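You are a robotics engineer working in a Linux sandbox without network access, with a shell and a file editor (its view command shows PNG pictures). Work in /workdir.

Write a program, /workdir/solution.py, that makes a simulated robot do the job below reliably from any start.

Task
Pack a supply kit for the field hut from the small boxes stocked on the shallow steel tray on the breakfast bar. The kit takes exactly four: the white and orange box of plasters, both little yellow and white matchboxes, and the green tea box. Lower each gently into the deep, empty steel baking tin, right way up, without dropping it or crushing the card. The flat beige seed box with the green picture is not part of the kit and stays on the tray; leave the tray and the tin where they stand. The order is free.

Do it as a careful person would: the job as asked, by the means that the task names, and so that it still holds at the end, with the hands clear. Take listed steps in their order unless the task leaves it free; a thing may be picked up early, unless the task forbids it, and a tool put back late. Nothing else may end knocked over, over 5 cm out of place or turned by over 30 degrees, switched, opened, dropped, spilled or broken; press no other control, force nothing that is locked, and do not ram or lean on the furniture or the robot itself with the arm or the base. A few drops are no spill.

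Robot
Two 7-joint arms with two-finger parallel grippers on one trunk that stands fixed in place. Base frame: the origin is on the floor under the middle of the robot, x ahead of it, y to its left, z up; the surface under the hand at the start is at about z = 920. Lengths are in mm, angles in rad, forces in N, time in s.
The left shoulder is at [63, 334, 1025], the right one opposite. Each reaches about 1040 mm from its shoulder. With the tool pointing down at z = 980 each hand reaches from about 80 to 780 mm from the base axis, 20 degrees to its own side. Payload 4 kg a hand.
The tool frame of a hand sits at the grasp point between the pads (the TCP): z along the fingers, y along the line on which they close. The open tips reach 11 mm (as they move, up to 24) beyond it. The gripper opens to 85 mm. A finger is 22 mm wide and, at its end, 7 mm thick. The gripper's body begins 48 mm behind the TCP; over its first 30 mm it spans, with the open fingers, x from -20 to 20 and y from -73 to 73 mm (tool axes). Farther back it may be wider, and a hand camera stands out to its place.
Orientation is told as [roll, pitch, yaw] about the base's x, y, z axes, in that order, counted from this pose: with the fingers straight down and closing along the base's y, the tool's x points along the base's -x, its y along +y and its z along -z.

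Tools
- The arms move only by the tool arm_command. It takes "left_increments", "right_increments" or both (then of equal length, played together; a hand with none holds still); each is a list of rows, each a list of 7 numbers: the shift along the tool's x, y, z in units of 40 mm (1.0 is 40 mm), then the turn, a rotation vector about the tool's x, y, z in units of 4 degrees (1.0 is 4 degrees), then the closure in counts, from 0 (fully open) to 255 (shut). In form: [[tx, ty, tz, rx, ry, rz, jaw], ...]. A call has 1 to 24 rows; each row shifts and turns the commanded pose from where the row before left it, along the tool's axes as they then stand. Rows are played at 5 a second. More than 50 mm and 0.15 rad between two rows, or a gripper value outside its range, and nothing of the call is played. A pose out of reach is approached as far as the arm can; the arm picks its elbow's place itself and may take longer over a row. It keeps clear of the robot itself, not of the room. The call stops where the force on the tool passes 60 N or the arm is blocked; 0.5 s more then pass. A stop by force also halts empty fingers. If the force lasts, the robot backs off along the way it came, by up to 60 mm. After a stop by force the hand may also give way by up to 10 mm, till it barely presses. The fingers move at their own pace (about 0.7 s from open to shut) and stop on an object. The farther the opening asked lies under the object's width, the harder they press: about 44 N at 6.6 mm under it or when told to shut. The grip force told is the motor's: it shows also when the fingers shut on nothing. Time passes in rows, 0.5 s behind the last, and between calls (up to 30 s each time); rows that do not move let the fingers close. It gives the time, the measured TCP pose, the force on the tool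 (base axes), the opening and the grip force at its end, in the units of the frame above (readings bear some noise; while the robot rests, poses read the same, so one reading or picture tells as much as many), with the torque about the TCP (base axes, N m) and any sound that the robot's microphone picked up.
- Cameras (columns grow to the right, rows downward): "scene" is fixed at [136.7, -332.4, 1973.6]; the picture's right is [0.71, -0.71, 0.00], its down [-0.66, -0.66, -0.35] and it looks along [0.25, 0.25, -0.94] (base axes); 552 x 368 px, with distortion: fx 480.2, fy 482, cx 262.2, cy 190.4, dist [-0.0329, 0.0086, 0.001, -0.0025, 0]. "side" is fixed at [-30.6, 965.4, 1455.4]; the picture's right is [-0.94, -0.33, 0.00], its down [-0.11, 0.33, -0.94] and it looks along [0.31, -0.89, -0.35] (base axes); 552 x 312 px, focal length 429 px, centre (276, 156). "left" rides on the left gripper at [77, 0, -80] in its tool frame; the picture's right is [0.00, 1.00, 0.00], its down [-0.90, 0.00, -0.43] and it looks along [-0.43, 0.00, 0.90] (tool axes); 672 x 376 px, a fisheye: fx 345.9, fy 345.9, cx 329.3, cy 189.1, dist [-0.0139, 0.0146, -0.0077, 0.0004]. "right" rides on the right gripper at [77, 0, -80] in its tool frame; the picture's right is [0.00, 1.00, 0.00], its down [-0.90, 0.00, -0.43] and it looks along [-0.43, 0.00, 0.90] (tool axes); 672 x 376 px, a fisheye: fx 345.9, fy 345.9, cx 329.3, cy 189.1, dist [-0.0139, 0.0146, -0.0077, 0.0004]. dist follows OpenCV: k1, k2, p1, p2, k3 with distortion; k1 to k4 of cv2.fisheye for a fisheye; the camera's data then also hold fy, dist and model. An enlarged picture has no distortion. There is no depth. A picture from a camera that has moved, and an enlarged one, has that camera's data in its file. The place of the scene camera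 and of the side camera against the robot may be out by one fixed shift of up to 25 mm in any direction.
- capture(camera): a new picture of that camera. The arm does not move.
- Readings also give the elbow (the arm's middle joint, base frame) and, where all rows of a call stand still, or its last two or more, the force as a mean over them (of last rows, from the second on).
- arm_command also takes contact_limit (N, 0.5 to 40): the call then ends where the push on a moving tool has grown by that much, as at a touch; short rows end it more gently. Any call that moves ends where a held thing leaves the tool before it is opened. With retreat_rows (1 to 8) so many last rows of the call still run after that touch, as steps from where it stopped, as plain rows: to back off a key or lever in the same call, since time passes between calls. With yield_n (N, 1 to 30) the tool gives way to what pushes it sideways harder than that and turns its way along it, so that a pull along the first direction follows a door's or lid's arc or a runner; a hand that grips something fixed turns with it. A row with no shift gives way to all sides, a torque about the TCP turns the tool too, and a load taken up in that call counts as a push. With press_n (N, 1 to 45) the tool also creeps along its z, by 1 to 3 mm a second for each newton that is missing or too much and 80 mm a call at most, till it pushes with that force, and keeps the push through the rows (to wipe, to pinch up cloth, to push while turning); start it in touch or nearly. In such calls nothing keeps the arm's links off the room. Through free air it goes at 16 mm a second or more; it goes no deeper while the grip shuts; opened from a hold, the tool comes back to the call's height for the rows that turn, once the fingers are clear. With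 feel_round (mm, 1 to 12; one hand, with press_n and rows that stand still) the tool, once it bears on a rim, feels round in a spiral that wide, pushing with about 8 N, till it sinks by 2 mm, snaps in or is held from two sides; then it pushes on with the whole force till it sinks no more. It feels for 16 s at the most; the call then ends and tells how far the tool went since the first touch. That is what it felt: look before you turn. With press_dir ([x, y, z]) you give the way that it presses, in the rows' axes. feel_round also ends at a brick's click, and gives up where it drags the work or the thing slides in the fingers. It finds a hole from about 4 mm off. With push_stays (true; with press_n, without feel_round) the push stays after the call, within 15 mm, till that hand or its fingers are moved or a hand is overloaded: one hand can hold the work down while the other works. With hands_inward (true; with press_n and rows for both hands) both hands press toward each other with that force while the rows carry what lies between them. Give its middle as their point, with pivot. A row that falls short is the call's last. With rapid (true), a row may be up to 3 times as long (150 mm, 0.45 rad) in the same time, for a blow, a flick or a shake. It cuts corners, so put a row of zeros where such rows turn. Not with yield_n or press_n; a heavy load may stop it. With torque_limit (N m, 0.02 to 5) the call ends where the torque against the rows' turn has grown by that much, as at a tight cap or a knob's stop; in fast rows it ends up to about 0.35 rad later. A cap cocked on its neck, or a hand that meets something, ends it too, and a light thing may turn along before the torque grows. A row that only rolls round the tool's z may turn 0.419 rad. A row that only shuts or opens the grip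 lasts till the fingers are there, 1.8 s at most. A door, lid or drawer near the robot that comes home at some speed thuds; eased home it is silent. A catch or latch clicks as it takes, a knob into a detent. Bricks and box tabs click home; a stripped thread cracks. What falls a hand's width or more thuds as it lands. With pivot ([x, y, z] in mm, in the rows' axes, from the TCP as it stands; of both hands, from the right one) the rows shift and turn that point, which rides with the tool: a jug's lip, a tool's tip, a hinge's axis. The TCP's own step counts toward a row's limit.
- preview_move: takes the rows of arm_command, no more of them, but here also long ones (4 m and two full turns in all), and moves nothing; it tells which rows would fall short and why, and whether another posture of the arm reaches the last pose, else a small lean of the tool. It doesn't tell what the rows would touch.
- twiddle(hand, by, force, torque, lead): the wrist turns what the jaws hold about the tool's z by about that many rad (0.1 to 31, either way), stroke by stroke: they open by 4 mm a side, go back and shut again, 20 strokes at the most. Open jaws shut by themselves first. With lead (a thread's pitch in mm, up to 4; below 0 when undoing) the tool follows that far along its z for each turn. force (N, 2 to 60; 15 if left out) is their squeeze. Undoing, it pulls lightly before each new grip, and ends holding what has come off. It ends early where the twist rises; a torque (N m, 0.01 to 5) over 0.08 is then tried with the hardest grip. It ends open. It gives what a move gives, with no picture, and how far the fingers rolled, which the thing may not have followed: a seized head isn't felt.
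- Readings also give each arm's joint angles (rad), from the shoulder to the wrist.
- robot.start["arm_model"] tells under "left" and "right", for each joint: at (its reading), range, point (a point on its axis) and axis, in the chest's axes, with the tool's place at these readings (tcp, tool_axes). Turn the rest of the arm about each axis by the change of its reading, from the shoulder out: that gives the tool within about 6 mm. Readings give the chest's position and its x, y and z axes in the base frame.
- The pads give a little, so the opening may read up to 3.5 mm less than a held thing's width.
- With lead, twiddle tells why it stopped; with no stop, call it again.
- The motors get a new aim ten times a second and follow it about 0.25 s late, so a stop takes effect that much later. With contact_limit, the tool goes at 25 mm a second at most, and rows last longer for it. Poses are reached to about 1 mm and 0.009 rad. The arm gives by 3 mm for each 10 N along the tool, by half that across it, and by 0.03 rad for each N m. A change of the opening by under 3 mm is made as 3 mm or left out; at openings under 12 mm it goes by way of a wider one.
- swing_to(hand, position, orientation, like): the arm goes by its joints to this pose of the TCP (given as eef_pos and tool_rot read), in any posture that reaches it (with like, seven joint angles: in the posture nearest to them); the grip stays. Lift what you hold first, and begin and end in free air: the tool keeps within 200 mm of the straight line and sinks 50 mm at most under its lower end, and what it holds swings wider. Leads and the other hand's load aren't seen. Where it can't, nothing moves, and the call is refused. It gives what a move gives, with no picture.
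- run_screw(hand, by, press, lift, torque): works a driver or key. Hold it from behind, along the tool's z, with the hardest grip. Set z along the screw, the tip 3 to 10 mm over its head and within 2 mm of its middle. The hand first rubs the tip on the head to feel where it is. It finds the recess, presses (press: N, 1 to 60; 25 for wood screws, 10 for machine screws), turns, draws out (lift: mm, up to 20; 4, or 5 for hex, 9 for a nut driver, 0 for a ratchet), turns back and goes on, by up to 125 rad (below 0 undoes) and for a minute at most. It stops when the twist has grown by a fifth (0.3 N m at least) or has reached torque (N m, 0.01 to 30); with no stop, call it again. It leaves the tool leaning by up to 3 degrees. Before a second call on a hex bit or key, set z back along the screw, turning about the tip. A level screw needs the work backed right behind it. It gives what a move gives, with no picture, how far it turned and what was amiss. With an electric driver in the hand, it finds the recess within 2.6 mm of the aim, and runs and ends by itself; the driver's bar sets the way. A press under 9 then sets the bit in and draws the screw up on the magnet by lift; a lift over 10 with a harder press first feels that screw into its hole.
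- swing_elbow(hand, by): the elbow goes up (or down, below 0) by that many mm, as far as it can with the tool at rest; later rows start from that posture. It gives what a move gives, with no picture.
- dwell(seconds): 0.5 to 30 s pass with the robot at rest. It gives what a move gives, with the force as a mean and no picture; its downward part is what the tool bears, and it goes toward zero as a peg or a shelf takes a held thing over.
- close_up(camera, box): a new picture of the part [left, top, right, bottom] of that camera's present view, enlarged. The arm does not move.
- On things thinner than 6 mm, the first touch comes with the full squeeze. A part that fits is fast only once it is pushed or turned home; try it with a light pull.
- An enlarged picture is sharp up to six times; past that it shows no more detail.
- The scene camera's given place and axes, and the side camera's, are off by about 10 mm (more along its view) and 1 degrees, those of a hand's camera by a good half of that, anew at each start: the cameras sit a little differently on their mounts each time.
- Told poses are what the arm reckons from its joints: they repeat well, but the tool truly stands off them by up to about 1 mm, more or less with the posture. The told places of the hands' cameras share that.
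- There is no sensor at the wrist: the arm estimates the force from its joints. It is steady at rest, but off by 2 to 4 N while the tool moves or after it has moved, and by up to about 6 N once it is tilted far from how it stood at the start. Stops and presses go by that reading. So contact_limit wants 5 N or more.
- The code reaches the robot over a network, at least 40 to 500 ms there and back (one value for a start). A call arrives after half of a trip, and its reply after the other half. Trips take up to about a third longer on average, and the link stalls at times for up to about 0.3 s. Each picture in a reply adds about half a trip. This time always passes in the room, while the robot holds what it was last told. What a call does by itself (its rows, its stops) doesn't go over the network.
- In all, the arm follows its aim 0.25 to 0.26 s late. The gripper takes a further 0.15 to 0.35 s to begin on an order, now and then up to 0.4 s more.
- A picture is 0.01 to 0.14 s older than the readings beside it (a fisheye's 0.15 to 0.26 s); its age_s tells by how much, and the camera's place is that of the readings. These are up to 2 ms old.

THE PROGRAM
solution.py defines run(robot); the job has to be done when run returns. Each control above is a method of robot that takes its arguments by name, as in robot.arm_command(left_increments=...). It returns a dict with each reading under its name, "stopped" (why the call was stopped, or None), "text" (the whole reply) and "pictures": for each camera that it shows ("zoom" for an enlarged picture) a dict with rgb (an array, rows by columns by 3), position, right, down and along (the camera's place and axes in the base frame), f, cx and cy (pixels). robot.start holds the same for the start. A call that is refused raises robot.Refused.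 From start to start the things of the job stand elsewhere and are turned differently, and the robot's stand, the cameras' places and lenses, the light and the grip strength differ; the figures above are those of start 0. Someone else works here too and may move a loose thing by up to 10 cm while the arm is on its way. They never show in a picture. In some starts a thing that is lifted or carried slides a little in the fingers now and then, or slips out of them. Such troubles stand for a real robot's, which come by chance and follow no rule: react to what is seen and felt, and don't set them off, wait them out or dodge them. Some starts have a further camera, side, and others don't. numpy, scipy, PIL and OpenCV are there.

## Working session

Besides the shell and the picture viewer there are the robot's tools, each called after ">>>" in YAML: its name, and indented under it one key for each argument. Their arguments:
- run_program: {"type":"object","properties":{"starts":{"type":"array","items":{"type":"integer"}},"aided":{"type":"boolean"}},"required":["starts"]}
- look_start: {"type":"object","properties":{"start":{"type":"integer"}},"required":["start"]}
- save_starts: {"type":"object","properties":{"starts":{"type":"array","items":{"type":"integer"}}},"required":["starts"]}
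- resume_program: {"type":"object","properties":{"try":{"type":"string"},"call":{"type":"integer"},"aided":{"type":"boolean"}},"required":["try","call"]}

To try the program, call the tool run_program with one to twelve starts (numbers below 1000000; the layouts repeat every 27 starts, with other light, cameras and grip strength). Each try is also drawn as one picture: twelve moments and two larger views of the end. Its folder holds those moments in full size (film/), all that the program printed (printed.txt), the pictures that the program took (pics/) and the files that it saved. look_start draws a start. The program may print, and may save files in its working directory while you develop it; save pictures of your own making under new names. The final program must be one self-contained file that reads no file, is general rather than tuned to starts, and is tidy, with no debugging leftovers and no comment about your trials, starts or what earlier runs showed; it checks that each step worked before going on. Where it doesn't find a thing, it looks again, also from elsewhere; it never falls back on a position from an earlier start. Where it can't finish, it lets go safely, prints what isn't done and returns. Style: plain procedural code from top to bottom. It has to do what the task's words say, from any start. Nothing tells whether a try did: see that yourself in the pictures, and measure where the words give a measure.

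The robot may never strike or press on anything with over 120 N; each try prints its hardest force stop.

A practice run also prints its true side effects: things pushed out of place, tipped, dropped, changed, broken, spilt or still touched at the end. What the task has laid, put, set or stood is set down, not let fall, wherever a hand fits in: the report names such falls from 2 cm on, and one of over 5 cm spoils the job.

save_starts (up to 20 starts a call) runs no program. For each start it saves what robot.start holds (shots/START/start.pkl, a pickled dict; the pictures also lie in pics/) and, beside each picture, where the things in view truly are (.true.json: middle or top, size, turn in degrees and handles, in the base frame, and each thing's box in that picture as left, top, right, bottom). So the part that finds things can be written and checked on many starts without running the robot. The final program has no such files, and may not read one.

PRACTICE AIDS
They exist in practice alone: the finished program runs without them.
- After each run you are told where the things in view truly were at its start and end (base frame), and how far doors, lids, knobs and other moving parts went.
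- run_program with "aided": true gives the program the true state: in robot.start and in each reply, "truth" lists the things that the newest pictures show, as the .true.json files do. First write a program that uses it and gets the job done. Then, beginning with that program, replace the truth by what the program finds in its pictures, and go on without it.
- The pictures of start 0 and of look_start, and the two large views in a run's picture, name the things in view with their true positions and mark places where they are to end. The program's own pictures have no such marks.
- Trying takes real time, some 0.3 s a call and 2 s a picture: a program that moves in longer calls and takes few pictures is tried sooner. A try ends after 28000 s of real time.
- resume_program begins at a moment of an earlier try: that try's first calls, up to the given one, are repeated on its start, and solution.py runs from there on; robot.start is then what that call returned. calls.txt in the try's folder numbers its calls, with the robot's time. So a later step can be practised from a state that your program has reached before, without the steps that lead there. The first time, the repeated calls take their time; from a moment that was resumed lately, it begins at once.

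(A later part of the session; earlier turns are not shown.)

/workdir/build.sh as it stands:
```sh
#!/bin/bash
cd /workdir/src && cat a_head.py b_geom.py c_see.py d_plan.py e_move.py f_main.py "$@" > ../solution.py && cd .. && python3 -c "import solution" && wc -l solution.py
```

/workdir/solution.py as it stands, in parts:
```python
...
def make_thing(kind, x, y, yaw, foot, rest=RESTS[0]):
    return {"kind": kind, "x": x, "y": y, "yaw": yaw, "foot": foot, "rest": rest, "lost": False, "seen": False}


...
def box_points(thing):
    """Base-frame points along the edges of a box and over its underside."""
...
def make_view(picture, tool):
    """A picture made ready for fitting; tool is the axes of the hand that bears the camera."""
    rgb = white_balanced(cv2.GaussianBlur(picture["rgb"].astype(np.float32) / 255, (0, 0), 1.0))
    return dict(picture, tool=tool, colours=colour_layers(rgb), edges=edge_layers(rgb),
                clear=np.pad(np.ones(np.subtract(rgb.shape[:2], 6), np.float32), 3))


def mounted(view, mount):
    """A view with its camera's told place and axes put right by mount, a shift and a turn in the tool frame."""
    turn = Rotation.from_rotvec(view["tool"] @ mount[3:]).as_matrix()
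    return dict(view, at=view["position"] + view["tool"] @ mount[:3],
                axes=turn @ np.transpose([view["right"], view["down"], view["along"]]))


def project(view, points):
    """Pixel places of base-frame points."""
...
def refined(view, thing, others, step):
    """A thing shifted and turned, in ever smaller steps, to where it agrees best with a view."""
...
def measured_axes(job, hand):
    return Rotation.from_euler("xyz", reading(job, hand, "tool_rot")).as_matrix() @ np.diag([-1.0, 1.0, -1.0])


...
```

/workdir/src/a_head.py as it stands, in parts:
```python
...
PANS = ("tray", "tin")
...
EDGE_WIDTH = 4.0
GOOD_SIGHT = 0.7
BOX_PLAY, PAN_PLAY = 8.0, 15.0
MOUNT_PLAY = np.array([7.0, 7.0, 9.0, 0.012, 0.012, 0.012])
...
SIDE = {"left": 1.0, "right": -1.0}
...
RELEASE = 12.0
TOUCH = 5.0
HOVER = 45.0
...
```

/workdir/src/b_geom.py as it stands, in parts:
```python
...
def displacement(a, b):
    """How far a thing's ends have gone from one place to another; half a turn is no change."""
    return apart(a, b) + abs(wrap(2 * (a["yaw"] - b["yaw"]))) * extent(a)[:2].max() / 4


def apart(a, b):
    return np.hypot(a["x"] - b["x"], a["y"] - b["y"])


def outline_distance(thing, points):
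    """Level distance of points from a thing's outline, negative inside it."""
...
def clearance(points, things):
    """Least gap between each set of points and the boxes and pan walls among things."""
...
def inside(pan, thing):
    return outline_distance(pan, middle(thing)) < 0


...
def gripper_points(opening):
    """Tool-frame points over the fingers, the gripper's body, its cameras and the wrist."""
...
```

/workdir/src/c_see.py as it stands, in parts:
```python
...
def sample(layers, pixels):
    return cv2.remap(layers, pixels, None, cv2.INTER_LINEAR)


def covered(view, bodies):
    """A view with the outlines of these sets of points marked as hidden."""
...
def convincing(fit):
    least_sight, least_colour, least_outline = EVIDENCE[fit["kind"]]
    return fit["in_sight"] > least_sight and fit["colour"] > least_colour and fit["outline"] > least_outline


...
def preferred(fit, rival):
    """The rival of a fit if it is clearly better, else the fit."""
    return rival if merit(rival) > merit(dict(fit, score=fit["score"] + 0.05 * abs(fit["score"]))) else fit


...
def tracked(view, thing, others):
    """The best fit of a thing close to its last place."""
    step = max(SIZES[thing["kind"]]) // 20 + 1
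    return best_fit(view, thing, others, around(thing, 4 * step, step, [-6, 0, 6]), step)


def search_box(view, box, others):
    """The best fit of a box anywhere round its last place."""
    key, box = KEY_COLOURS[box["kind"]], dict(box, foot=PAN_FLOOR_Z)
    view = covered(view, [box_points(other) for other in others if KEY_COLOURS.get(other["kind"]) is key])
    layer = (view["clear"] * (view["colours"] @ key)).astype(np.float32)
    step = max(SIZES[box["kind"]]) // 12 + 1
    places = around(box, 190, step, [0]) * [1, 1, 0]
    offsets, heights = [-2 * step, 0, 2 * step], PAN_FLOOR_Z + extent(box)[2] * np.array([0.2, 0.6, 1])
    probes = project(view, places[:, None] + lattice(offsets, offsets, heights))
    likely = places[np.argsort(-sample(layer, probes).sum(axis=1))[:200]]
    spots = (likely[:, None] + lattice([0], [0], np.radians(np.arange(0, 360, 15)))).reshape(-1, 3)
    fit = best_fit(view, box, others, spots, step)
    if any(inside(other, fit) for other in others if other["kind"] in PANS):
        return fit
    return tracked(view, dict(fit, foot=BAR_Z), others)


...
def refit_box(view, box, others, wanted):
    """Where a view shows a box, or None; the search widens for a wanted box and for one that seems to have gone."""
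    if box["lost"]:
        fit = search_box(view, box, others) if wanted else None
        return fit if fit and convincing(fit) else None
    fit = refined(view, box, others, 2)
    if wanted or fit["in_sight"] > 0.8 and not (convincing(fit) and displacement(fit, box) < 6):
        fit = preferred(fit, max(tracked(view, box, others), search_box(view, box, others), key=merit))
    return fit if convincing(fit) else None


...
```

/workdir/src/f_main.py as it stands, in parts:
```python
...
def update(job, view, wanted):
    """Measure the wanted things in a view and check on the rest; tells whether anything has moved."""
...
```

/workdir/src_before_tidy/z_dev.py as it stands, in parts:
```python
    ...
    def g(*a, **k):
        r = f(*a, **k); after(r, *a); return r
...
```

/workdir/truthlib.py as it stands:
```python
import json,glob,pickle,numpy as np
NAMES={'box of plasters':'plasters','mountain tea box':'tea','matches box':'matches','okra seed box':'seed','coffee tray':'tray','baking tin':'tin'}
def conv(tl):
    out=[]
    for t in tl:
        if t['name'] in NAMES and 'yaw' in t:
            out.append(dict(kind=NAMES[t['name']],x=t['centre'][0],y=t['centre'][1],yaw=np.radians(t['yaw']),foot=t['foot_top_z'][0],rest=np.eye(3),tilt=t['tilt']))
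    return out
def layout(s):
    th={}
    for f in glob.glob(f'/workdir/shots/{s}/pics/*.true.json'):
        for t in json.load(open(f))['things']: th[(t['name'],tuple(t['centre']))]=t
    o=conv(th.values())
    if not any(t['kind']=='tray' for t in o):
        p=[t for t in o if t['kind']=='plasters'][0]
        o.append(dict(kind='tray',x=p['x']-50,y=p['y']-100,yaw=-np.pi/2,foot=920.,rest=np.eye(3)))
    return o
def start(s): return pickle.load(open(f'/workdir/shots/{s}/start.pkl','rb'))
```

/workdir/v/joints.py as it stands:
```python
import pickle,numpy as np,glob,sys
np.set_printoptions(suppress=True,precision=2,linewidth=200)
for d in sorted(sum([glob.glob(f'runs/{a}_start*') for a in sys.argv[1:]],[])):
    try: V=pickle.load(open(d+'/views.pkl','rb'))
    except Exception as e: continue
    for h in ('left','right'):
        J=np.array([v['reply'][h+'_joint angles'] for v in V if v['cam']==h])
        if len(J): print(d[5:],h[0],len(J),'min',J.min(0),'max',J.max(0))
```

```bash
cd /workdir; python3 logsum.py 011 | cut -c1-260; python3 v/joints.py 011 | cut -c1-150
```

```text
011_start14 real time 797 cpu 82 
    matc:r>tin c0.9 0.3 0.5 L0.6 0.0 
    matc:r>tin c1.4 0.5 0.1 L0.2 0.0 
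    tea:r>tin c2.0 0.3 0.3 L0.3 0.2 
    plas:r>tin c1.1 0.1 1.2 L0.9 (w-UNSEEN plas e0.6) (w-UNSEEN plas e0.6) 1.2 0.2 (w-UNSEEN plas e1.2) 1.2
011_start15 real time 741 cpu 81 
    matc:r>tin c0.8 0.4 0.6 L-0.3 1.7 
    matc:r>tin c1.3 1.0 0.6 TAKEFAIL 1.1 
    matc:r>tin c1.3 1.0 1.0 L0.4 0.9 
    tea:r>tin c1.7 1.2 1.7 L1.5 1.3 
    plas:r>tin c0.9 1.0 0.5 L-0.1 (w plas e3.1) 0.7
011_start17 real time 736 cpu 79 
    matc:r>tin c1.0 1.0 1.5 L-0.1 0.8 
    matc:r>tin c1.3 1.2 1.3 L-0.2 1.3 
    tea:r>tin c1.9 1.0 1.0 L1.1 0.8 
    plas:r>tin c1.1 1.3 1.6 L1.6 0.8 0.8
011_start18 real time 1169 cpu 154 
    matc:r>tin c0.7 0.6 (w matc e16.3) MOVED TAKEFAIL 
    matc:r>tin c0.6 1.2 MOVED TAKEFAIL 
    matc:r>tin c0.6 1.4 1.6 L0.8 0.8 
    matc:r>tin c1.4 0.9 0.9 L0.7 1.1 
    tea:r>tin c1.5 1.7 1.1 L0.9 0.7 
    plas:l>tray c5.4 (w-UNSEEN plas e294.0) (w-UNSEEN plas e294.0) TAKEFAIL (w-UNSEEN plas e294.0) (w-UNSEEN plas e294.0) (w-UNSEEN plas e294.0) (w-UNSEEN plas e294.0) (w-UNSEEN plas e294.0) (w-UNSEEN plas e294.0) UNWIND UNWIND REACHFAIL [FIND True plas 512.6,
    plas:r>tin c0.7 1.6 1.5 L-1.1 0.7 0.8
011_start19 real time 789 cpu 80 
    matc:r>tin c0.8 0.5 0.3 L-0.0 0.7 
    matc:r>tin c1.3 0.5 0.2 MOVED TAKEFAIL 
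    matc:r>tin c2.0 0.2 0.2 L0.2 0.6 
    tea:r>tin c1.8 0.6 0.0 L1.5 0.4 
    plas:l>tin c1.4 1.0 2.4 L1.1 1.7 1.8
011_start21 real time 703 cpu 77 
    matc:r>tin c0.9 0.3 0.3 L0.3 0.3 
    matc:r>tin c1.3 0.4 0.2 L-0.3 0.7 
    tea:r>tin c1.9 0.6 1.7 L0.7 0.6 
    plas:r>tin c1.9 0.4 0.4 L-0.2 0.3 0.4
011_start23 real time 694 cpu 76 
    matc:r>tin c1.0 0.6 0.6 L0.6 1.3 
    matc:r>tin c1.5 1.7 2.0 L0.1 1.4 
    tea:r>tin c1.6 1.2 0.6 L0.7 0.9 
    plas:r>tin c0.6 0.5 1.1 L0.4 0.8 1.3 0.9
011_start24 real time 760 cpu 79 
    matc:r>tin c0.9 0.9 1.2 L0.5 0.6 
    matc:r>tin c1.6 0.4 0.6 L1.0 1.0 
    tea:r>tin c2.1 0.9 0.5 L0.5 0.9 
    plas:r>tin c1.7 0.6 0.9 L-0.4 (w-UNSEEN plas e1.2) 0.5 0.6
011_start25 real time 827 cpu 84 
    matc:l>tin c1.5 1.0 1.0 L-0.0 1.3 
    matc:r>tin c1.5 0.3 0.3 L-0.6 0.4 
    tea:l>tin c2.2 1.3 1.1 MOVED TAKEFAIL 
    tea:r>tin c2.7 0.2 0.2 L0.2 1.0 
    plas:l>tin c1.4 2.5 1.4 L0.1 1.4 1.8 1.2
011_start26 real time 732 cpu 78 
    matc:r>tin c1.0 0.8 1.3 L0.7 1.0 
    matc:r>tin c1.6 0.2 1.4 L0.3 0.3 
    tea:r>tin c1.6 1.0 1.0 L-0.1 0.9 
    plas:r>tin c1.1 1.3 1.6 L0.1 0.8 0.8
011_start28 real time 765 cpu 79 
    matc:r>tin c1.0 0.4 0.8 MOVED TAKEFAIL 
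    matc:r>tin c2.0 0.5 0.8 L-0.3 0.6 
    matc:r>tin c1.0 0.5 0.8 L1.2 0.7 
    tea:r>tin c2.0 1.0 0.8 L0.6 0.4 
    plas:l>tin c1.5 1.7 1.5 L-0.6 2.3 2.0
011_start32 real time 705 cpu 77 
    matc:r>tin c1.0 0.6 1.1 L0.8 1.0 
    matc:r>tin c1.3 0.9 1.0 L0.8 1.0 
    tea:r>tin c1.7 1.2 0.9 L1.3 1.4 
    plas:r>tin c1.2 0.9 2.0 L0.3 1.8 0.7
011_start14 l 5 min [-0.57  0.24 -1.01  0.69  0.07  1.27 -2.09] max [ 0.38  0.76 -0.27  1.48  0.48  1.92  1.61]
011_start14 r 31 min [-0.65  0.59 -1.04  0.29  0.09  1.   -1.5 ] max [ 0.89  1.01 -0.21  1.21  0.62  2.04  1.03]
011_start15 l 5 min [-0.69  0.16 -1.03  0.8  -0.01  1.25 -2.35] max [ 0.33  0.73 -0.29  1.56  0.46  1.89  1.63]
011_start15 r 31 min [-0.62  0.2  -1.09  0.29  0.2   1.07 -1.58] max [ 0.88  0.94 -0.41  1.61  0.59  2.01  1.35]
011_start17 l 5 min [-0.29  0.46 -0.91  0.4   0.27  1.36 -1.76] max [ 0.53  0.87 -0.2   1.21  0.48  1.92  1.22]
011_start17 r 27 min [-0.72  0.1  -1.04  0.3   0.05  1.27 -1.22] max [ 0.81  1.07 -0.28  1.41  0.56  1.89  1.26]
011_start18 l 18 min [-0.97 -0.03 -1.36  0.41 -0.35  0.53 -2.4 ] max [ 1.27  1.02 -0.19  1.86  0.97  1.93  1.53]
011_start18 r 44 min [-1.16 -0.25 -1.29  0.32 -0.66  0.82 -2.02] max [ 1.18  1.02 -0.15  1.82  1.02  1.97  1.87]
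011_start19 l 11 min [-0.56  0.26 -1.13  0.31  0.17  1.25 -2.13] max [ 0.94  0.95 -0.34  1.48  0.58  1.96  1.58]
011_start19 r 23 min [-0.67 -0.13 -1.12  0.36 -0.01  1.14 -2.  ] max [0.86 0.94 0.16 1.95 0.55 1.93 1.68]
011_start21 l 5 min [-0.09  0.67 -0.91  0.42  0.3   1.47 -1.5 ] max [ 0.64  0.88 -0.18  0.94  0.51  1.88  1.03]
011_start21 r 27 min [-0.81 -0.09 -0.78  0.3  -0.19  0.91 -1.78] max [0.68 1.04 0.57 1.97 0.52 1.9  1.58]
011_start23 l 5 min [-0.83  0.13 -1.36  0.85  0.14  1.26 -2.42] max [ 0.41  0.79 -0.46  1.62  0.54  1.9   1.51]
011_start23 r 28 min [-0.24  0.01 -1.19  0.32  0.    0.81 -2.03] max [ 0.76  0.91 -0.04  1.47  0.61  1.94  1.19]
011_start24 l 5 min [-0.52  0.3  -0.85  0.64  0.08  1.3  -2.  ] max [ 0.34  0.76 -0.09  1.35  0.4   1.93  1.46]
011_start24 r 28 min [-0.36  0.36 -1.08  0.28  0.18  0.71 -1.72] max [ 0.99  1.14 -0.07  1.41  0.81  1.84  0.84]
011_start25 l 19 min [-0.63  0.29 -0.84  0.26 -0.21  1.04 -2.  ] max [0.63 1.03 0.32 1.55 0.4  1.95 1.49]
011_start25 r 16 min [-0.38  0.38 -1.09  0.25 -0.32  0.86 -1.24] max [ 0.92  1.19 -0.12  1.44  0.77  1.67  1.01]
011_start26 l 5 min [-0.52  0.29 -1.    0.7   0.13  1.29 -2.07] max [ 0.43  0.77 -0.24  1.43  0.46  1.87  1.4 ]
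011_start26 r 27 min [-0.67  0.24 -1.01  0.31  0.09  0.98 -1.51] max [ 0.89  1.   -0.19  1.43  0.66  2.02  0.81]
011_start28 l 11 min [-0.63  0.2  -0.95  0.3   0.01  1.26 -2.1 ] max [ 1.07  0.88 -0.25  1.5   0.51  1.93  1.67]
011_start28 r 23 min [-0.41 -0.1  -1.02  0.27 -0.04  0.98 -1.31] max [ 0.99  1.09 -0.18  1.9   0.73  1.94  1.02]
011_start32 l 5 min [-0.29  0.46 -0.91  0.41  0.26  1.38 -1.76] max [ 0.53  0.87 -0.19  1.19  0.47  1.91  1.22]
011_start32 r 27 min [-0.53  0.3  -1.02  0.29  0.16  1.32 -1.23] max [ 0.81  1.08 -0.31  1.11  0.57  1.93  1.25]
```

```bash
cd /workdir && grep -n "plas\|MOUNT\|PANS" runs/011_start18/log.txt | cut -c1-150 | head -30; echo; grep -n "PLAN matc" -A14 runs/011_start18/log.txt | cut -c1-170 | head -36; echo; grep -n "TAKE FAILED" -B14 -A3 runs/011_start15/log.txt | cut -c1-200; echo; grep -n "UNSEEN" runs/011_start14/log.txt runs/011_start24/log.txt
```

```text
6:PANS ['tin 559.8,-326.5,60 s14239 v1.00 c0.81 o0.72 ERR 16.3', 'tray 448.1,79.8,90 s13598 v1.00 c0.86 o0.60']
18:MOUNT 18 (array([-4.97,  2.61, -1.61]), array([-0.63,  0.21,  0.22]))
19:MOUNT 18 (array([-5.17,  2.73, -1.78]), array([-0.61,  0.25,  0.23]))
23:       want seen plas 512.1,180.4,-90 s375 v1.00 c0.61 o0.69 ERR 0.4
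29:       want seen plas 512.8,180.2,-89 s315 v1.00 c0.56 o0.71 ERR 0.9
34:       want seen plas 512.1,180.2,-90 s351 v0.96 c0.61 o0.60 ERR 0.2
39:       want seen plas 512.1,179.2,-89 s294 v1.00 c0.62 o0.60 ERR 0.8
44:       want seen plas 512.1,180.9,-89 s374 v0.72 c0.68 o0.61 ERR 0.9
62:MOUNT 15 (array([-5.2 ,  1.44, 15.72]), array([-0.54, -0.17,  0.29]))
63:MOUNT 15 (array([-5.9 ,  3.32, 16.33]), array([-0.23, -0.05,  0.43]))
66:       want seen plas 512.6,179.2,-90 s172 v0.83 c0.43 o0.72 ERR 1.0
72:       want seen plas 513.1,178.7,-90 s255 v1.00 c0.52 o0.69 ERR 1.7
77:       want UNSEEN plas 513.1,178.7,-90 s255 v1.00 c0.52 o0.69 ERR 1.7
82:       want seen plas 512.3,177.9,-91 s268 v1.00 c0.55 o0.68 ERR 2.1
87:       want seen plas 709.1,398.2,-124 s152 v0.65 c0.58 o0.52 ERR 294.0
200:PLAN plas 709.1,398.2,-124 s152 v0.65 c0.58 o0.52 ERR 294.0 ('left', 'tray', array([ 706.01,  393.59, 1019.86,    7.26,    0.44]), array([ 401.86,
205:       want UNSEEN plas 709.1,398.2,-124 s152 v0.65 c0.58 o0.52 ERR 294.0
208:       want UNSEEN plas 709.1,398.2,-124 s152 v0.65 c0.58 o0.52 ERR 294.0
213:       want UNSEEN plas 709.1,398.2,-124 s152 v0.65 c0.58 o0.52 ERR 294.0
216:       want UNSEEN plas 709.1,398.2,-124 s152 v0.65 c0.58 o0.52 ERR 294.0
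219:       want UNSEEN plas 709.1,398.2,-124 s152 v0.65 c0.58 o0.52 ERR 294.0
224:       want UNSEEN plas 709.1,398.2,-124 s152 v0.65 c0.58 o0.52 ERR 294.0
227:       want UNSEEN plas 709.1,398.2,-124 s152 v0.65 c0.58 o0.52 ERR 294.0
230:       want UNSEEN plas 709.1,398.2,-124 s152 v0.65 c0.58 o0.52 ERR 294.0
287:FIND True plas 512.6,179.2,90 s991 v1.00 c0.73 o0.67 ERR 1.0
288:PLAN plas 512.6,179.2,90 s991 v1.00 c0.73 o0.67 ERR 1.0 ('right', 'tin', array([ 512.62,  177.42, 1018.85,    1.57,    0.26]), array([ 477.73, -38
291:       want seen plas 512.6,178.5,-90 s304 v1.00 c0.72 o0.70 ERR 1.6
294:       want seen plas 512.1,178.5,-91 s245 v1.00 c0.80 o0.62 ERR 1.5
316:       want seen plas 478.4,-378.4,60 s242 v1.00 c0.63 o0.68 ERR 0.7

96:PLAN matc 412.4,79.4,-90 s759 v1.00 c0.91 o0.72 ERR 0.7 ('right', 'tin', array([412.4 ,  79.39, 947.72,   6.28,   0.  ]), array([ 512.13, -412.  ,  947.72,    1.04,   
97-   #31 138.9 r n=16 [412.2, 79.7, 1074.7] F[1.0, -0.2, 0.4] w77.2 g0.1  
98-   #32 capture right
99-       want seen matc 411.9,79.4,-90 s845 v1.00 c0.93 o0.80 ERR 0.6
100-   #33 141.7 r n=6 [411.9, 78.9, 984.4] F[0.9, 0.6, 1.0] w77.2 g0.0  
101-      T matches  [482.0, 102.0, 932.0] -89.0 0
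102-   #34 capture right
103-       want seen matc 466.9,95.9,-89 s752 v1.00 c0.97 o0.87 ERR 16.3
104-       MOVED
105-TAKE FAILED
106:PLAN matc 466.9,95.9,-89 s752 v1.00 c0.97 o0.87 ERR 16.3 ('right', 'tin', array([466.9 ,  95.89, 950.08,   7.87,   0.  ]), array([ 518.1 , -401.81,  950.08,    1.04, 
107-   #35 145.3 r n=4 [411.7, 79.0, 994.8] F[1.5, 0.1, -1.2] w60.4 g0.0  
108-   #36 149.5 r n=18 [467.0, 95.7, 1075.2] F[1.9, 1.1, -0.8] w60.4 g0.1  
109-   #37 150.9 r n=4 [466.9, 95.6, 1075.3] F[1.9, 1.2, -0.8] w60.4 g0.0  
110-   #38 capture right
111-       want seen matc 481.6,100.9,-89 s623 v1.00 c0.85 o0.79 ERR 1.2
112-       MOVED
113-TAKE FAILED
114:PLAN matc 481.6,100.9,-89 s623 v1.00 c0.85 o0.79 ERR 1.2 ('right', 'tin', array([481.65, 100.89, 950.08,   7.87,   0.  ]), array([ 518.1 , -401.81,  950.08,    1.04, 
115-   #39 153.9 r n=4 [481.6, 100.8, 1074.5] F[1.5, 0.2, -0.4] w60.4 g0.1  
116-   #40 155.3 r n=4 [481.8, 101.5, 1075.4] F[1.7, 0.3, -0.3] w60.4 g0.1  
117-   #41 capture right
118-       want seen matc 481.9,100.6,-89 s691 v1.00 c0.91 o0.76 ERR 1.4
119-   #42 158.0 r n=6 [482.3, 100.6, 984.7] F[1.4, 0.7, 0.9] w60.4 g0.2  
120-   #43 capture right
121-       want seen matc 481.9,100.4,-89 s411 v1.00 c0.77 o0.72 ERR 1.6
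122-   #44 161.1 r n=7 [481.3, 100.3, 950.6] F[1.5, 0.5, 0.9] w60.4 g0.1  
123-   #45 capture right
124-   #46 162.5 r n=1 [481.2, 100.5, 951.0] F[1.4, 0.5, 0.7] w35.3 g15.7  
125-      T matches  [481.0, 102.0, 932.0] -89.0 0
126-TAKE ok
127-   #47 165.3 r n=9 [480.9, 100.7, 1050.5] F[0.3, -0.5, -0.5] w35.3 g15.9  
128-      T matches  [481.0, 102.0, 1032.0] -89.0 0
--
142:PLAN matc 412.6,179.4,-90 s780 v1.00 c0.89 o0.73 ERR 0.9 ('right', 'tin', array([412.62, 172.99, 952.52,   7.86,   0.44]), array([ 583.69, -412.83,  952.52,    5.75, 
143-   #56 188.1 r n=19 [412.7, 134.5, 1064.8] F[1.7, -0.1, -0.4] w60.4 g0.0  

118-       want seen matc 552.7,-370.5,80 s626 v1.00 c0.86 o0.75 ERR 1.7
119-PLAN matc 423.7,229.1,-90 s602 v1.00 c0.86 o0.76 ERR 1.1 ('right', 'tin', array([423.71, 225.2 , 952.12,   7.85,   0.26]), array([ 536.98, -295.94,  952.12,    6.12,    0.26]), np.float64(36.0), n
120-   #46 160.5 r n=20 [423.5, 202.6, 1069.5] F[-2.2, 2.3, -0.7] w60.3 g0.0  
121-   #47 161.8 r n=4 [423.9, 202.1, 1072.1] F[0.4, 2.5, -1.5] w60.3 g0.1  
122-   #48 capture right
123-       want seen matc 423.7,229.4,-90 s705 v1.00 c0.99 o0.82 ERR 1.0
124-   #49 164.5 r n=6 [424.1, 225.3, 984.4] F[0.9, -0.2, 0.3] w60.3 g0.0  
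125-   #50 capture right
126-       want seen matc 423.0,229.4,-90 s665 v1.00 c0.95 o0.75 ERR 0.6
127-   #51 167.2 r n=7 [422.7, 225.0, 965.2] F[-0.6, 1.3, 1.5] w60.3 g0.0 stopped in row 6 (right hand): the force on the tool changed by as much as was asked; the commanded pose now l 
128-   #52 capture right
129-   #53 168.1 r n=1 [422.7, 225.0, 964.9] F[-0.6, 1.2, 1.5] w60.3 g0.0  
130-   #54 169.7 r n=5 [423.0, 225.2, 984.9] F[-1.8, 1.9, -1.8] w60.3 g0.1  
131-   #55 171.5 r n=6 [422.6, 202.2, 1072.8] F[0.2, -0.2, 0.2] w60.3 g0.1  
132:TAKE FAILED
133-   #56 173.8 r n=9 [401.1, 194.9, 1133.9] F[-0.3, 0.5, -1.4] w85.2 g0.1  
134-   #57 capture right
135-       want seen matc 423.7,229.1,-90 s699 v1.00 c0.99 o0.79 ERR 1.1

runs/011_start14/log.txt:21:       CHANGED UNSEEN tin 727.5,-342.5,11 s8700 v0.99 c0.49 o0.62 ERR 10.6
runs/011_start14/log.txt:38:       want UNSEEN tea 565.2,49.1,-90 s2550 v1.00 c0.84 o0.69 ERR 1.5
runs/011_start14/log.txt:73:       want UNSEEN seed 464.2,29.9,-90 s890 v1.00 c0.95 o0.73 ERR 0.3
runs/011_start14/log.txt:75:       want UNSEEN plas 564.5,229.9,-90 s305 v1.00 c0.67 o0.65 ERR 0.5
runs/011_start14/log.txt:76:       want UNSEEN matc 464.5,230.4,-90 s754 v1.00 c0.92 o0.72 ERR 0.6
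runs/011_start14/log.txt:209:       want UNSEEN plas 811.4,-392.9,10 s287 v1.00 c0.89 o0.65 ERR 0.6
runs/011_start14/log.txt:212:       want UNSEEN plas 811.4,-392.9,10 s287 v1.00 c0.89 o0.65 ERR 0.6
runs/011_start14/log.txt:221:       want UNSEEN plas 812.9,-392.2,11 s40 v1.00 c0.30 o0.63 ERR 1.2
runs/011_start24/log.txt:35:       want UNSEEN plas 617.9,281.1,-90 s324 v1.00 c0.62 o0.71 ERR 2.2
runs/011_start24/log.txt:39:       want UNSEEN tea 617.6,100.9,-90 s2786 v0.99 c0.88 o0.62 ERR 1.8
runs/011_start24/log.txt:76:       want UNSEEN plas 616.1,279.4,-90 s318 v1.00 c0.59 o0.64 ERR 0.6
runs/011_start24/log.txt:78:       want UNSEEN matc 516.1,279.6,-90 s709 v1.00 c0.86 o0.75 ERR 0.4
runs/011_start24/log.txt:88:       want UNSEEN matc 515.6,279.6,-90 s715 v1.00 c0.97 o0.79 ERR 0.5
runs/011_start24/log.txt:211:       want UNSEEN plas 781.8,-260.6,-14 s263 v1.00 c0.63 o0.69 ERR 1.2
```

```bash
cd /workdir && sed -n 46,90p runs/011_start18/log.txt | cut -c1-140; cat plib.py | head -50; cat > v/t12.py <<'E'
import pickle,numpy as np,sys,cv2
sys.path.insert(0,'/workdir')
from PIL import Image
import solution as S
V=[v for v in pickle.load(open('runs/011_start18/views.pkl','rb')) if v['cam']=='right'][:5]
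ims=[]
for v in V[2:5]:
    ax=S.measured_axes({'reply':v['reply']},'right')
    view=S.mounted(S.make_view(v['pic'],ax),np.r_[-5.9,3.3,16.3,np.radians([-.23,-.05,.43])])
    im=np.ascontiguousarray(v['pic']['rgb'])
    for (x,y,a,c) in ((709.1,398.2,-124,(255,0,0)),(512,180,-90,(0,0,255))):
        b=S.make_thing('plasters',x,y,np.radians(a),920)
        for p in S.project(view,S.box_points(b)): cv2.circle(im,tuple(int(q) for q in p),1,c,-1)
        f=S.refined(view,b,[],2);print(v['n'],{k:round(float(f[k]),2) for k in ('x','y','score','in_sight','colour','outline')})
    ims.append(im)
Image.fromarray(np.vstack(ims)).save('v/m.png')
E
python3 v/t12.py
```

```text
       want seen matc 412.6,80.1,-90 s717 v1.00 c0.93 o0.80 ERR 0.7
       want seen seed 412.9,-19.9,-90 s892 v1.00 c0.89 o0.87 ERR 1.0
   #15 75.8 l n=24 [264.3, 614.6, 1201.0] F[-0.3, -0.3, 2.2] w85.1 g0.0  
   #16 76.8 l n=2 [261.6, 620.7, 1201.8] F[0.2, -0.8, 2.3] w85.1 g0.0  
   #17 78.2 l n=4 [260.4, 620.2, 1199.7] F[-1.2, 0.2, 1.2] w85.1 g0.1  
   #18 83.4 r n=23 [437.1, 54.9, 1212.5] F[0.5, 0.2, -1.0] w85.1 g0.0  
   #19 capture right
   #20 90.2 r n=16 [496.0, 92.9, 1128.2] F[0.3, 0.9, 0.1] w85.1 g0.0  
   #21 91.6 r n=4 [496.1, 92.7, 1128.2] F[0.5, 1.1, -0.2] w85.1 g0.0  
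   #22 capture right
   #23 97.2 r n=10 [459.6, -20.8, 1092.8] F[2.2, 1.3, 0.0] w85.1 g0.1  
   #24 capture right
   #25 104.2 r n=16 [420.9, 137.9, 1092.4] F[1.6, 0.3, 0.6] w85.1 g0.0  
   #26 capture right
   #27 110.8 r n=14 [451.9, 41.8, 1136.1] F[0.6, 1.1, -0.7] w85.1 g0.0  
   #28 capture right
MOUNT 15 (array([-5.2 ,  1.44, 15.72]), array([-0.54, -0.17,  0.29]))
MOUNT 15 (array([-5.9 ,  3.32, 16.33]), array([-0.23, -0.05,  0.43]))
       want seen tray 461.6,79.5,90 s10221 v0.82 c0.75 o0.54 ERR 0.6
       want seen tea 511.1,-1.3,90 s2805 v1.00 c0.87 o0.60 ERR 1.6
       want seen plas 512.6,179.2,-90 s172 v0.83 c0.43 o0.72 ERR 1.0
       want seen matc 412.6,179.6,-90 s690 v1.00 c0.86 o0.74 ERR 0.7
       want seen matc 412.1,79.6,-90 s677 v1.00 c0.88 o0.76 ERR 0.4
       want seen seed 411.7,-21.4,-90 s917 v1.00 c0.96 o0.73 ERR 1.4
       MOVED
       want seen tea 512.6,-1.3,90 s2289 v0.87 c0.83 o0.76 ERR 1.4
       want seen plas 513.1,178.7,-90 s255 v1.00 c0.52 o0.69 ERR 1.7
       want seen matc 412.4,179.6,-90 s683 v1.00 c0.86 o0.76 ERR 0.5
       want seen matc 412.4,79.6,-90 s594 v1.00 c0.83 o0.68 ERR 0.5
       want UNSEEN seed 411.7,-21.4,-90 s917 v1.00 c0.96 o0.73 ERR 1.4
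       want seen tea 512.1,-1.1,-91 s2933 v0.96 c0.89 o0.65 ERR 1.1
       want UNSEEN plas 513.1,178.7,-90 s255 v1.00 c0.52 o0.69 ERR 1.7
       want UNSEEN matc 412.4,179.6,-90 s683 v1.00 c0.86 o0.76 ERR 0.5
       want seen matc 412.1,79.4,-90 s747 v1.00 c0.91 o0.76 ERR 0.6
       want seen seed 411.7,-20.9,-90 s890 v1.00 c0.90 o0.82 ERR 0.9
       want seen tea 511.6,-1.8,-90 s2914 v1.00 c0.86 o0.71 ERR 1.8
       want seen plas 512.3,177.9,-91 s268 v1.00 c0.55 o0.68 ERR 2.1
       want seen matc 412.4,179.6,-90 s733 v1.00 c0.89 o0.75 ERR 0.5
       want seen matc 412.4,79.4,-90 s633 v1.00 c0.84 o0.68 ERR 0.7
       want seen seed 411.4,-21.1,-90 s800 v0.95 c0.87 o0.81 ERR 1.2
       want seen tea 512.1,-0.6,-90 s2864 v0.99 c0.88 o0.70 ERR 0.6
       want seen plas 709.1,398.2,-124 s152 v0.65 c0.58 o0.52 ERR 294.0
       want seen matc 412.6,179.4,-90 s780 v1.00 c0.89 o0.73 ERR 0.9
       want seen matc 412.4,79.4,-90 s759 v1.00 c0.91 o0.72 ERR 0.7
       want seen seed 411.7,-20.6,-90 s892 v1.00 c0.91 o0.85 ERR 0.7
exec(''.join(open('/workdir/src/'+f).read() for f in ['a_head.py','b_geom.py','c_see.py']))
from truthlib import *
from mont import mont
import time,sys
np.set_printoptions(suppress=True,precision=2,linewidth=170)
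M=pickle.load(open('/workdir/mounts.pkl','rb'))
def load_view(x,mount=np.zeros(6)):
    h=x['cam']
    if h not in SIDE: return mounted(make_view(x['pic'],np.eye(3)),mount)
    job={'reply':x['reply']};T=Rotation.from_euler('xyz',x['reply'][h+'_tool_rot']).as_matrix()@np.diag([-1.,1,-1])
    v=mounted(make_view(x['pic'],T),mount);op=x['reply'][h+'_gripper_width'];g=gripper_points(op);g=g[g[:,2]>-50]
    return covered(v,[g[s*g[:,1]>op/2-1]@T.T+x['reply'][h+'_eef_pos'] for s in(-1,1)])
def draw(v,things,im=None,col=(0,0,255)):
    if im is None: im=(v['rgb'][:,:,::-1]*(.6+.4*v['clear'][...,None])).astype(np.uint8).copy()
    for t in things:
        m=pattern(t,500);P=m['marks']@turn_z(t['yaw']).T+middle(t);f=((((v['at']-P)@turn_z(t['yaw']))[:,None]*m['flanks']).sum(-1)>0).any(-1)
        for p in project(v,P[f]): cv2.circle(im,tuple((p*16).round().astype(int).tolist()),14,col,-1,cv2.LINE_AA,4)
    return im
def short(t): return f"{t['kind'][:4]} {t['x']:.1f},{t['y']:.1f},{np.degrees(wrap(t['yaw'])):.1f} s{t.get('score',0):.0f} v{t.get('in_sight',0):.2f} c{t.get('colour',0):.2f} o{t.get('outline',0):.2f}"
24 {'x': 709.1, 'y': 398.2, 'score': 0.0, 'in_sight': 0.0, 'colour': 0.0, 'outline': 0.0}
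24 {'x': 512.0, 'y': 180.0, 'score': 0.0, 'in_sight': 0.0, 'colour': 0.0, 'outline': 0.0}
26 {'x': 709.1, 'y': 398.2, 'score': 0.0, 'in_sight': 0.0, 'colour': 0.0, 'outline': 0.0}
26 {'x': 513.5, 'y': 179.0, 'score': 228.11, 'in_sight': 1.0, 'colour': 0.52, 'outline': 0.65}
28 {'x': 709.6, 'y': 398.95, 'score': 106.63, 'in_sight': 0.99, 'colour': 0.57, 'outline': 0.4}
28 {'x': 513.25, 'y': 181.25, 'score': 56.16, 'in_sight': 1.0, 'colour': 0.19, 'outline': 0.46}
```

View /workdir/v/m.png

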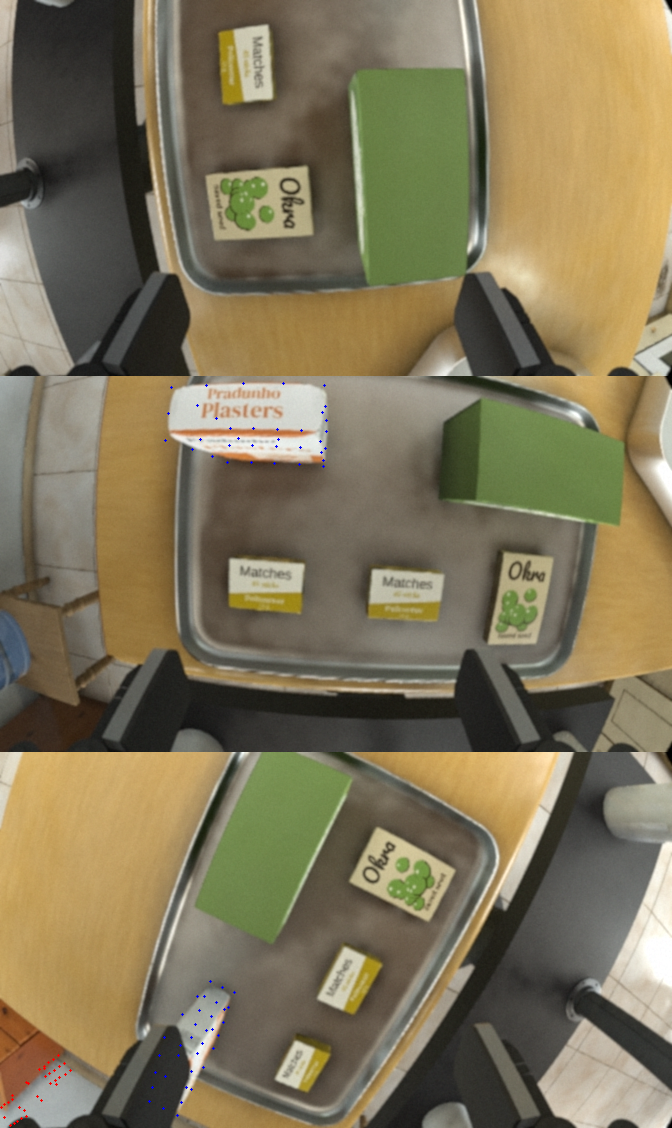

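```bash
cd /workdir && cat truthlib.py | head -40; python3 -c "
import pickle
V=pickle.load(open('runs/011_start18/views.pkl','rb'))
for t in V[7]['truth']: print(t)
"
```

```text
import json,glob,pickle,numpy as np
NAMES={'box of plasters':'plasters','mountain tea box':'tea','matches box':'matches','okra seed box':'seed','coffee tray':'tray','baking tin':'tin'}
def conv(tl):
    out=[]
    for t in tl:
        if t['name'] in NAMES and 'yaw' in t:
            out.append(dict(kind=NAMES[t['name']],x=t['centre'][0],y=t['centre'][1],yaw=np.radians(t['yaw']),foot=t['foot_top_z'][0],rest=np.eye(3),tilt=t['tilt']))
    return out
def layout(s):
    th={}
    for f in glob.glob(f'/workdir/shots/{s}/pics/*.true.json'):
        for t in json.load(open(f))['things']: th[(t['name'],tuple(t['centre']))]=t
    o=conv(th.values())
    if not any(t['kind']=='tray' for t in o):
        p=[t for t in o if t['kind']=='plasters'][0]
        o.append(dict(kind='tray',x=p['x']-50,y=p['y']-100,yaw=-np.pi/2,foot=920.,rest=np.eye(3)))
    return o
def start(s): return pickle.load(open(f'/workdir/shots/{s}/start.pkl','rb'))
{'name': 'box of plasters', 'centre': [512.0, 180.0, 976.0], 'size': [72.0, 26.0, 105.0], 'yaw': -90.0, 'tilt': 0, 'foot_top_z': [924.0, 1029.0]}
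{'name': 'baking tin', 'centre': [576.0, -325.0, 945.0], 'size': [320.0, 220.0, 50.0], 'yaw': -120.0, 'tilt': 0, 'foot_top_z': [920.0, 970.0]}
{'name': 'matches box', 'centre': [412.0, 180.0, 932.0], 'size': [53.0, 36.0, 16.0], 'yaw': -90.0, 'tilt': 0, 'foot_top_z': [924.0, 940.0]}
{'name': 'matches box', 'centre': [412.0, 80.0, 932.0], 'size': [53.0, 36.0, 16.0], 'yaw': -90.0, 'tilt': 0, 'foot_top_z': [924.0, 940.0]}
{'name': 'mountain tea box', 'centre': [512.0, 0.0, 959.0], 'size': [120.0, 60.0, 70.0], 'yaw': -90.0, 'tilt': 0, 'foot_top_z': [924.0, 994.0]}
{'name': 'coffee tray', 'centre': [462.0, 80.0, 930.0], 'size': [340.0, 240.0, 20.0], 'yaw': -90.0, 'tilt': 0, 'foot_top_z': [920.0, 940.0]}
{'name': 'okra seed box', 'centre': [412.0, -20.0, 930.0], 'size': [50.0, 75.0, 12.0], 'yaw': -90.0, 'tilt': 0, 'foot_top_z': [924.0, 936.0]}
```

```bash
cd /workdir && cp src/c_see.py v/c_see_old.py && python3 - <<'E'
def sub(path,a,b):
    path='/workdir/src/'+path
    s=open(path).read(); assert s.count(a)==1,(path,a,s.count(a)); open(path,'w').write(s.replace(a,b))
sub('c_see.py','''    """Where a view shows a box, or None; the search widens for a wanted box and for one that seems to have gone."""
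''','''    """Where a view shows a box, or None; it takes a good sight of its old and its new place to shift it far."""
''')
sub('c_see.py','''    if wanted or fit["in_sight"] > 0.8 and not (convincing(fit) and displacement(fit, box) < 6):
        fit = preferred(fit, max(tracked(view, box, others), search_box(view, box, others), key=merit))
''','''    in_place = convincing(fit) and displacement(fit, box) < 6
    if fit["in_sight"] > (GOOD_SIGHT if wanted else FULL_SIGHT) and (wanted or not in_place):
        for rival in (tracked(view, box, others), search_box(view, box, others)):
            fit = preferred(fit, rival) if rival["in_sight"] > FULL_SIGHT else fit
''')
sub('a_head.py','GOOD_SIGHT = 0.7\n','GOOD_SIGHT, FULL_SIGHT = 0.7, 0.8\n')
sub('c_see.py','''    """The best fit of a box anywhere round its last place."""
    key, box''','''    """The best fit of a box anywhere round its last place, in a pan or on the bar near one."""
    pans = [other for other in others if other["kind"] in PANS]
    key, box''')
sub('c_see.py','''    likely = places[np.argsort(-sample(layer, probes).sum(axis=1))[:200]]
''','''    near_pan = np.min([outline_distance(pan, places) for pan in pans], axis=0) < 110
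    likely = places[np.argsort(-sample(layer, probes).sum(axis=1) * near_pan)[:200]]
''')
sub('c_see.py','''    if any(inside(other, fit) for other in others if other["kind"] in PANS):''','''    if any(inside(pan, fit) for pan in pans):''')
sub('a_head.py','TOUCH = 5.0','TOUCH = 6.0')
E
cat > t15.py <<'E'
"""false jumps / tracking on saved views. usage: t15.py old|new runs..."""
import sys,glob,re,pickle,numpy as np
from multiprocessing import Pool
src=''.join(open('/workdir/src/'+f).read() for f in ['a_head.py','b_geom.py'])+open('/workdir/v/c_see_old.py' if sys.argv[1]=='old' else '/workdir/src/c_see.py').read()
exec(src)
from truthlib import conv,layout
def load_view(x,mount):
    h=x['cam'];T=Rotation.from_euler('xyz',x['reply'][h+'_tool_rot']).as_matrix()@np.diag([-1.,1,-1])
    v=mounted(make_view(x['pic'],T),mount);op=x['reply'][h+'_gripper_width'];g=gripper_points(op);g=g[g[:,2]>-50]
    return covered(v,[g[s*g[:,1]>op/2-1]@T.T+x['reply'][h+'_eef_pos'] for s in(-1,1)])
def one(d):
    st=int(d.split('start')[1]);rng=np.random.default_rng(st)
    M=[np.array([float(q) for q in re.findall(r'-?\d+\.?\d*(?:e-?\d+)?',l.split('(',1)[1])]) for l in open(d+'/log.txt') if l.startswith('MOUNT') and 'None' not in l]
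    if len(M)!=4: return []
    M={'left':M[1],'right':M[3]}
    for h in M: M[h][3:]=np.radians(M[h][3:])
    W=[dict(t,lost=False,seen=False) for t in layout(st%27)];out=[]
    for x in pickle.load(open(d+'/views.pkl','rb')):
        T=conv(x['truth'] or []);free=list(W)
        for t in sorted(T,key=lambda t:min(apart(t,w) for w in W if w['kind']==t['kind'])):
            w=min([w for w in free if w['kind']==t['kind']],key=lambda w:apart(w,t));w.update(t);free=[f for f in free if f is not w]
        if x['cam'] not in SIDE or x['reply'][x['cam']+'_grasp_force']>1.5: continue
        v=load_view(x,M[x['cam']])
        for b in W:
            if b['kind'] in PANS or b['kind']!='plasters' and rng.random()>.3: continue
            O=[o for o in W if o is not b];vis=refined(v,b,O,2)['in_sight']
            f=refit_box(v,dict(b,x=b['x']+1,y=b['y']-1),O,True)
            res=[d[5:],x['n'],b['kind'],round(vis,2),None if f is None else round(displacement(f,b),1)]
            if vis>.9 and rng.random()<.5:
                for _ in range(50):
                    a=rng.uniform(0,7);r=rng.uniform(15,100);p=dict(b,x=b['x']+r*np.cos(a),y=b['y']+r*np.sin(a),yaw=b['yaw']+rng.normal()*.15)
                    if clearance(box_points(p),O)>2 and refined(v,p,O,2)['in_sight']>.9:
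                        f=refit_box(v,p,O,True);res.append(-1 if f is None else round(displacement(f,b),1));break
            out.append(res)
    return out
if __name__=='__main__':
    D=sorted(sum([glob.glob(f'runs/{a}_start*') for a in sys.argv[2:]],[]))
    R=sum(Pool(2).map(one,D,1),[]);pickle.dump(R,open(f'v/t15_{sys.argv[1]}.pkl','wb'))
    for k in ('plasters','tea','matches','seed'):
        r=[a for a in R if a[2]==k];full=[a for a in r if a[3]>.9];tr=[a[5] for a in r if len(a)>5]
        print(k,len(r),'jumps',sum(a[4] is not None and a[4]>10 for a in r),'| full',len(full),'unseen',sum(a[4] is None for a in full),'| track',len(tr),'none',tr.count(-1),'wrong',sum(t>10 for t in tr))
    for a in R:
        if (a[4] or 0)>10 or len(a)>5 and a[5]>10: print(a)
E
export OMP_NUM_THREADS=1; time python3 t15.py old 011 009; time python3 t15.py new 011 009
```

```text
plasters 559 jumps 2 | full 230 unseen 5 | track 113 none 10 wrong 0
tea 175 jumps 0 | full 80 unseen 0 | track 42 none 0 wrong 0
matches 327 jumps 1 | full 200 unseen 4 | track 102 none 0 wrong 0
seed 170 jumps 0 | full 73 unseen 4 | track 41 none 3 wrong 0
['009_start48', 66, 'plasters', np.float64(0.0), np.float64(172.0)]
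['011_start14', 51, 'plasters', np.float64(0.67), np.float64(10.7)]
['011_start18', 34, 'matches', np.float64(1.0), np.float64(16.2)]
Still running in the background as job /tmp/bash_jobs.1000/ff73ac4dd747 (pid 5634).
real	7m27.954s
user	13m58.302s
sys	0m2.057s
```

```bash
cd /workdir; J=/tmp/bash_jobs.1000/ff73ac4dd747; cat $J/rc 2>/dev/null; cat $J/stdout; cat $J/stderr; ps aux | grep t15 | head -3
```

```text
0
plasters 559 jumps 2 | full 230 unseen 5 | track 113 none 10 wrong 0
tea 175 jumps 0 | full 80 unseen 0 | track 42 none 0 wrong 0
matches 327 jumps 1 | full 200 unseen 4 | track 102 none 0 wrong 0
seed 170 jumps 0 | full 73 unseen 4 | track 41 none 3 wrong 0
['009_start48', 66, 'plasters', np.float64(0.0), np.float64(172.0)]
['011_start14', 51, 'plasters', np.float64(0.67), np.float64(10.7)]
['011_start18', 34, 'matches', np.float64(1.0), np.float64(16.2)]
plasters 559 jumps 0 | full 230 unseen 5 | track 113 none 8 wrong 0
tea 175 jumps 0 | full 80 unseen 0 | track 42 none 0 wrong 0
matches 327 jumps 1 | full 200 unseen 4 | track 102 none 0 wrong 0
seed 170 jumps 0 | full 73 unseen 4 | track 41 none 3 wrong 0
['011_start18', 34, 'matches', np.float64(1.0), np.float64(16.2)]

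real	7m27.954s
user	13m58.302s
sys	0m2.057s

real	4m40.219s
user	8m37.433s
sys	0m1.755s
agent     5797  0.0  0.0   4320  2652 ?        S    20:54   0:00 grep t15
```

```bash
cd /workdir && ./build.sh z_dev.py; python3 -c "
print([(s,s%27) for s in (1027,2054,3081,4108,5162,6189,7216,8243,9270,10297,11324,12351)])"
```

```text
1297 solution.py
[(1027, 1), (2054, 2), (3081, 3), (4108, 4), (5162, 5), (6189, 6), (7216, 7), (8243, 8), (9270, 9), (10297, 10), (11324, 11), (12351, 12)]
```

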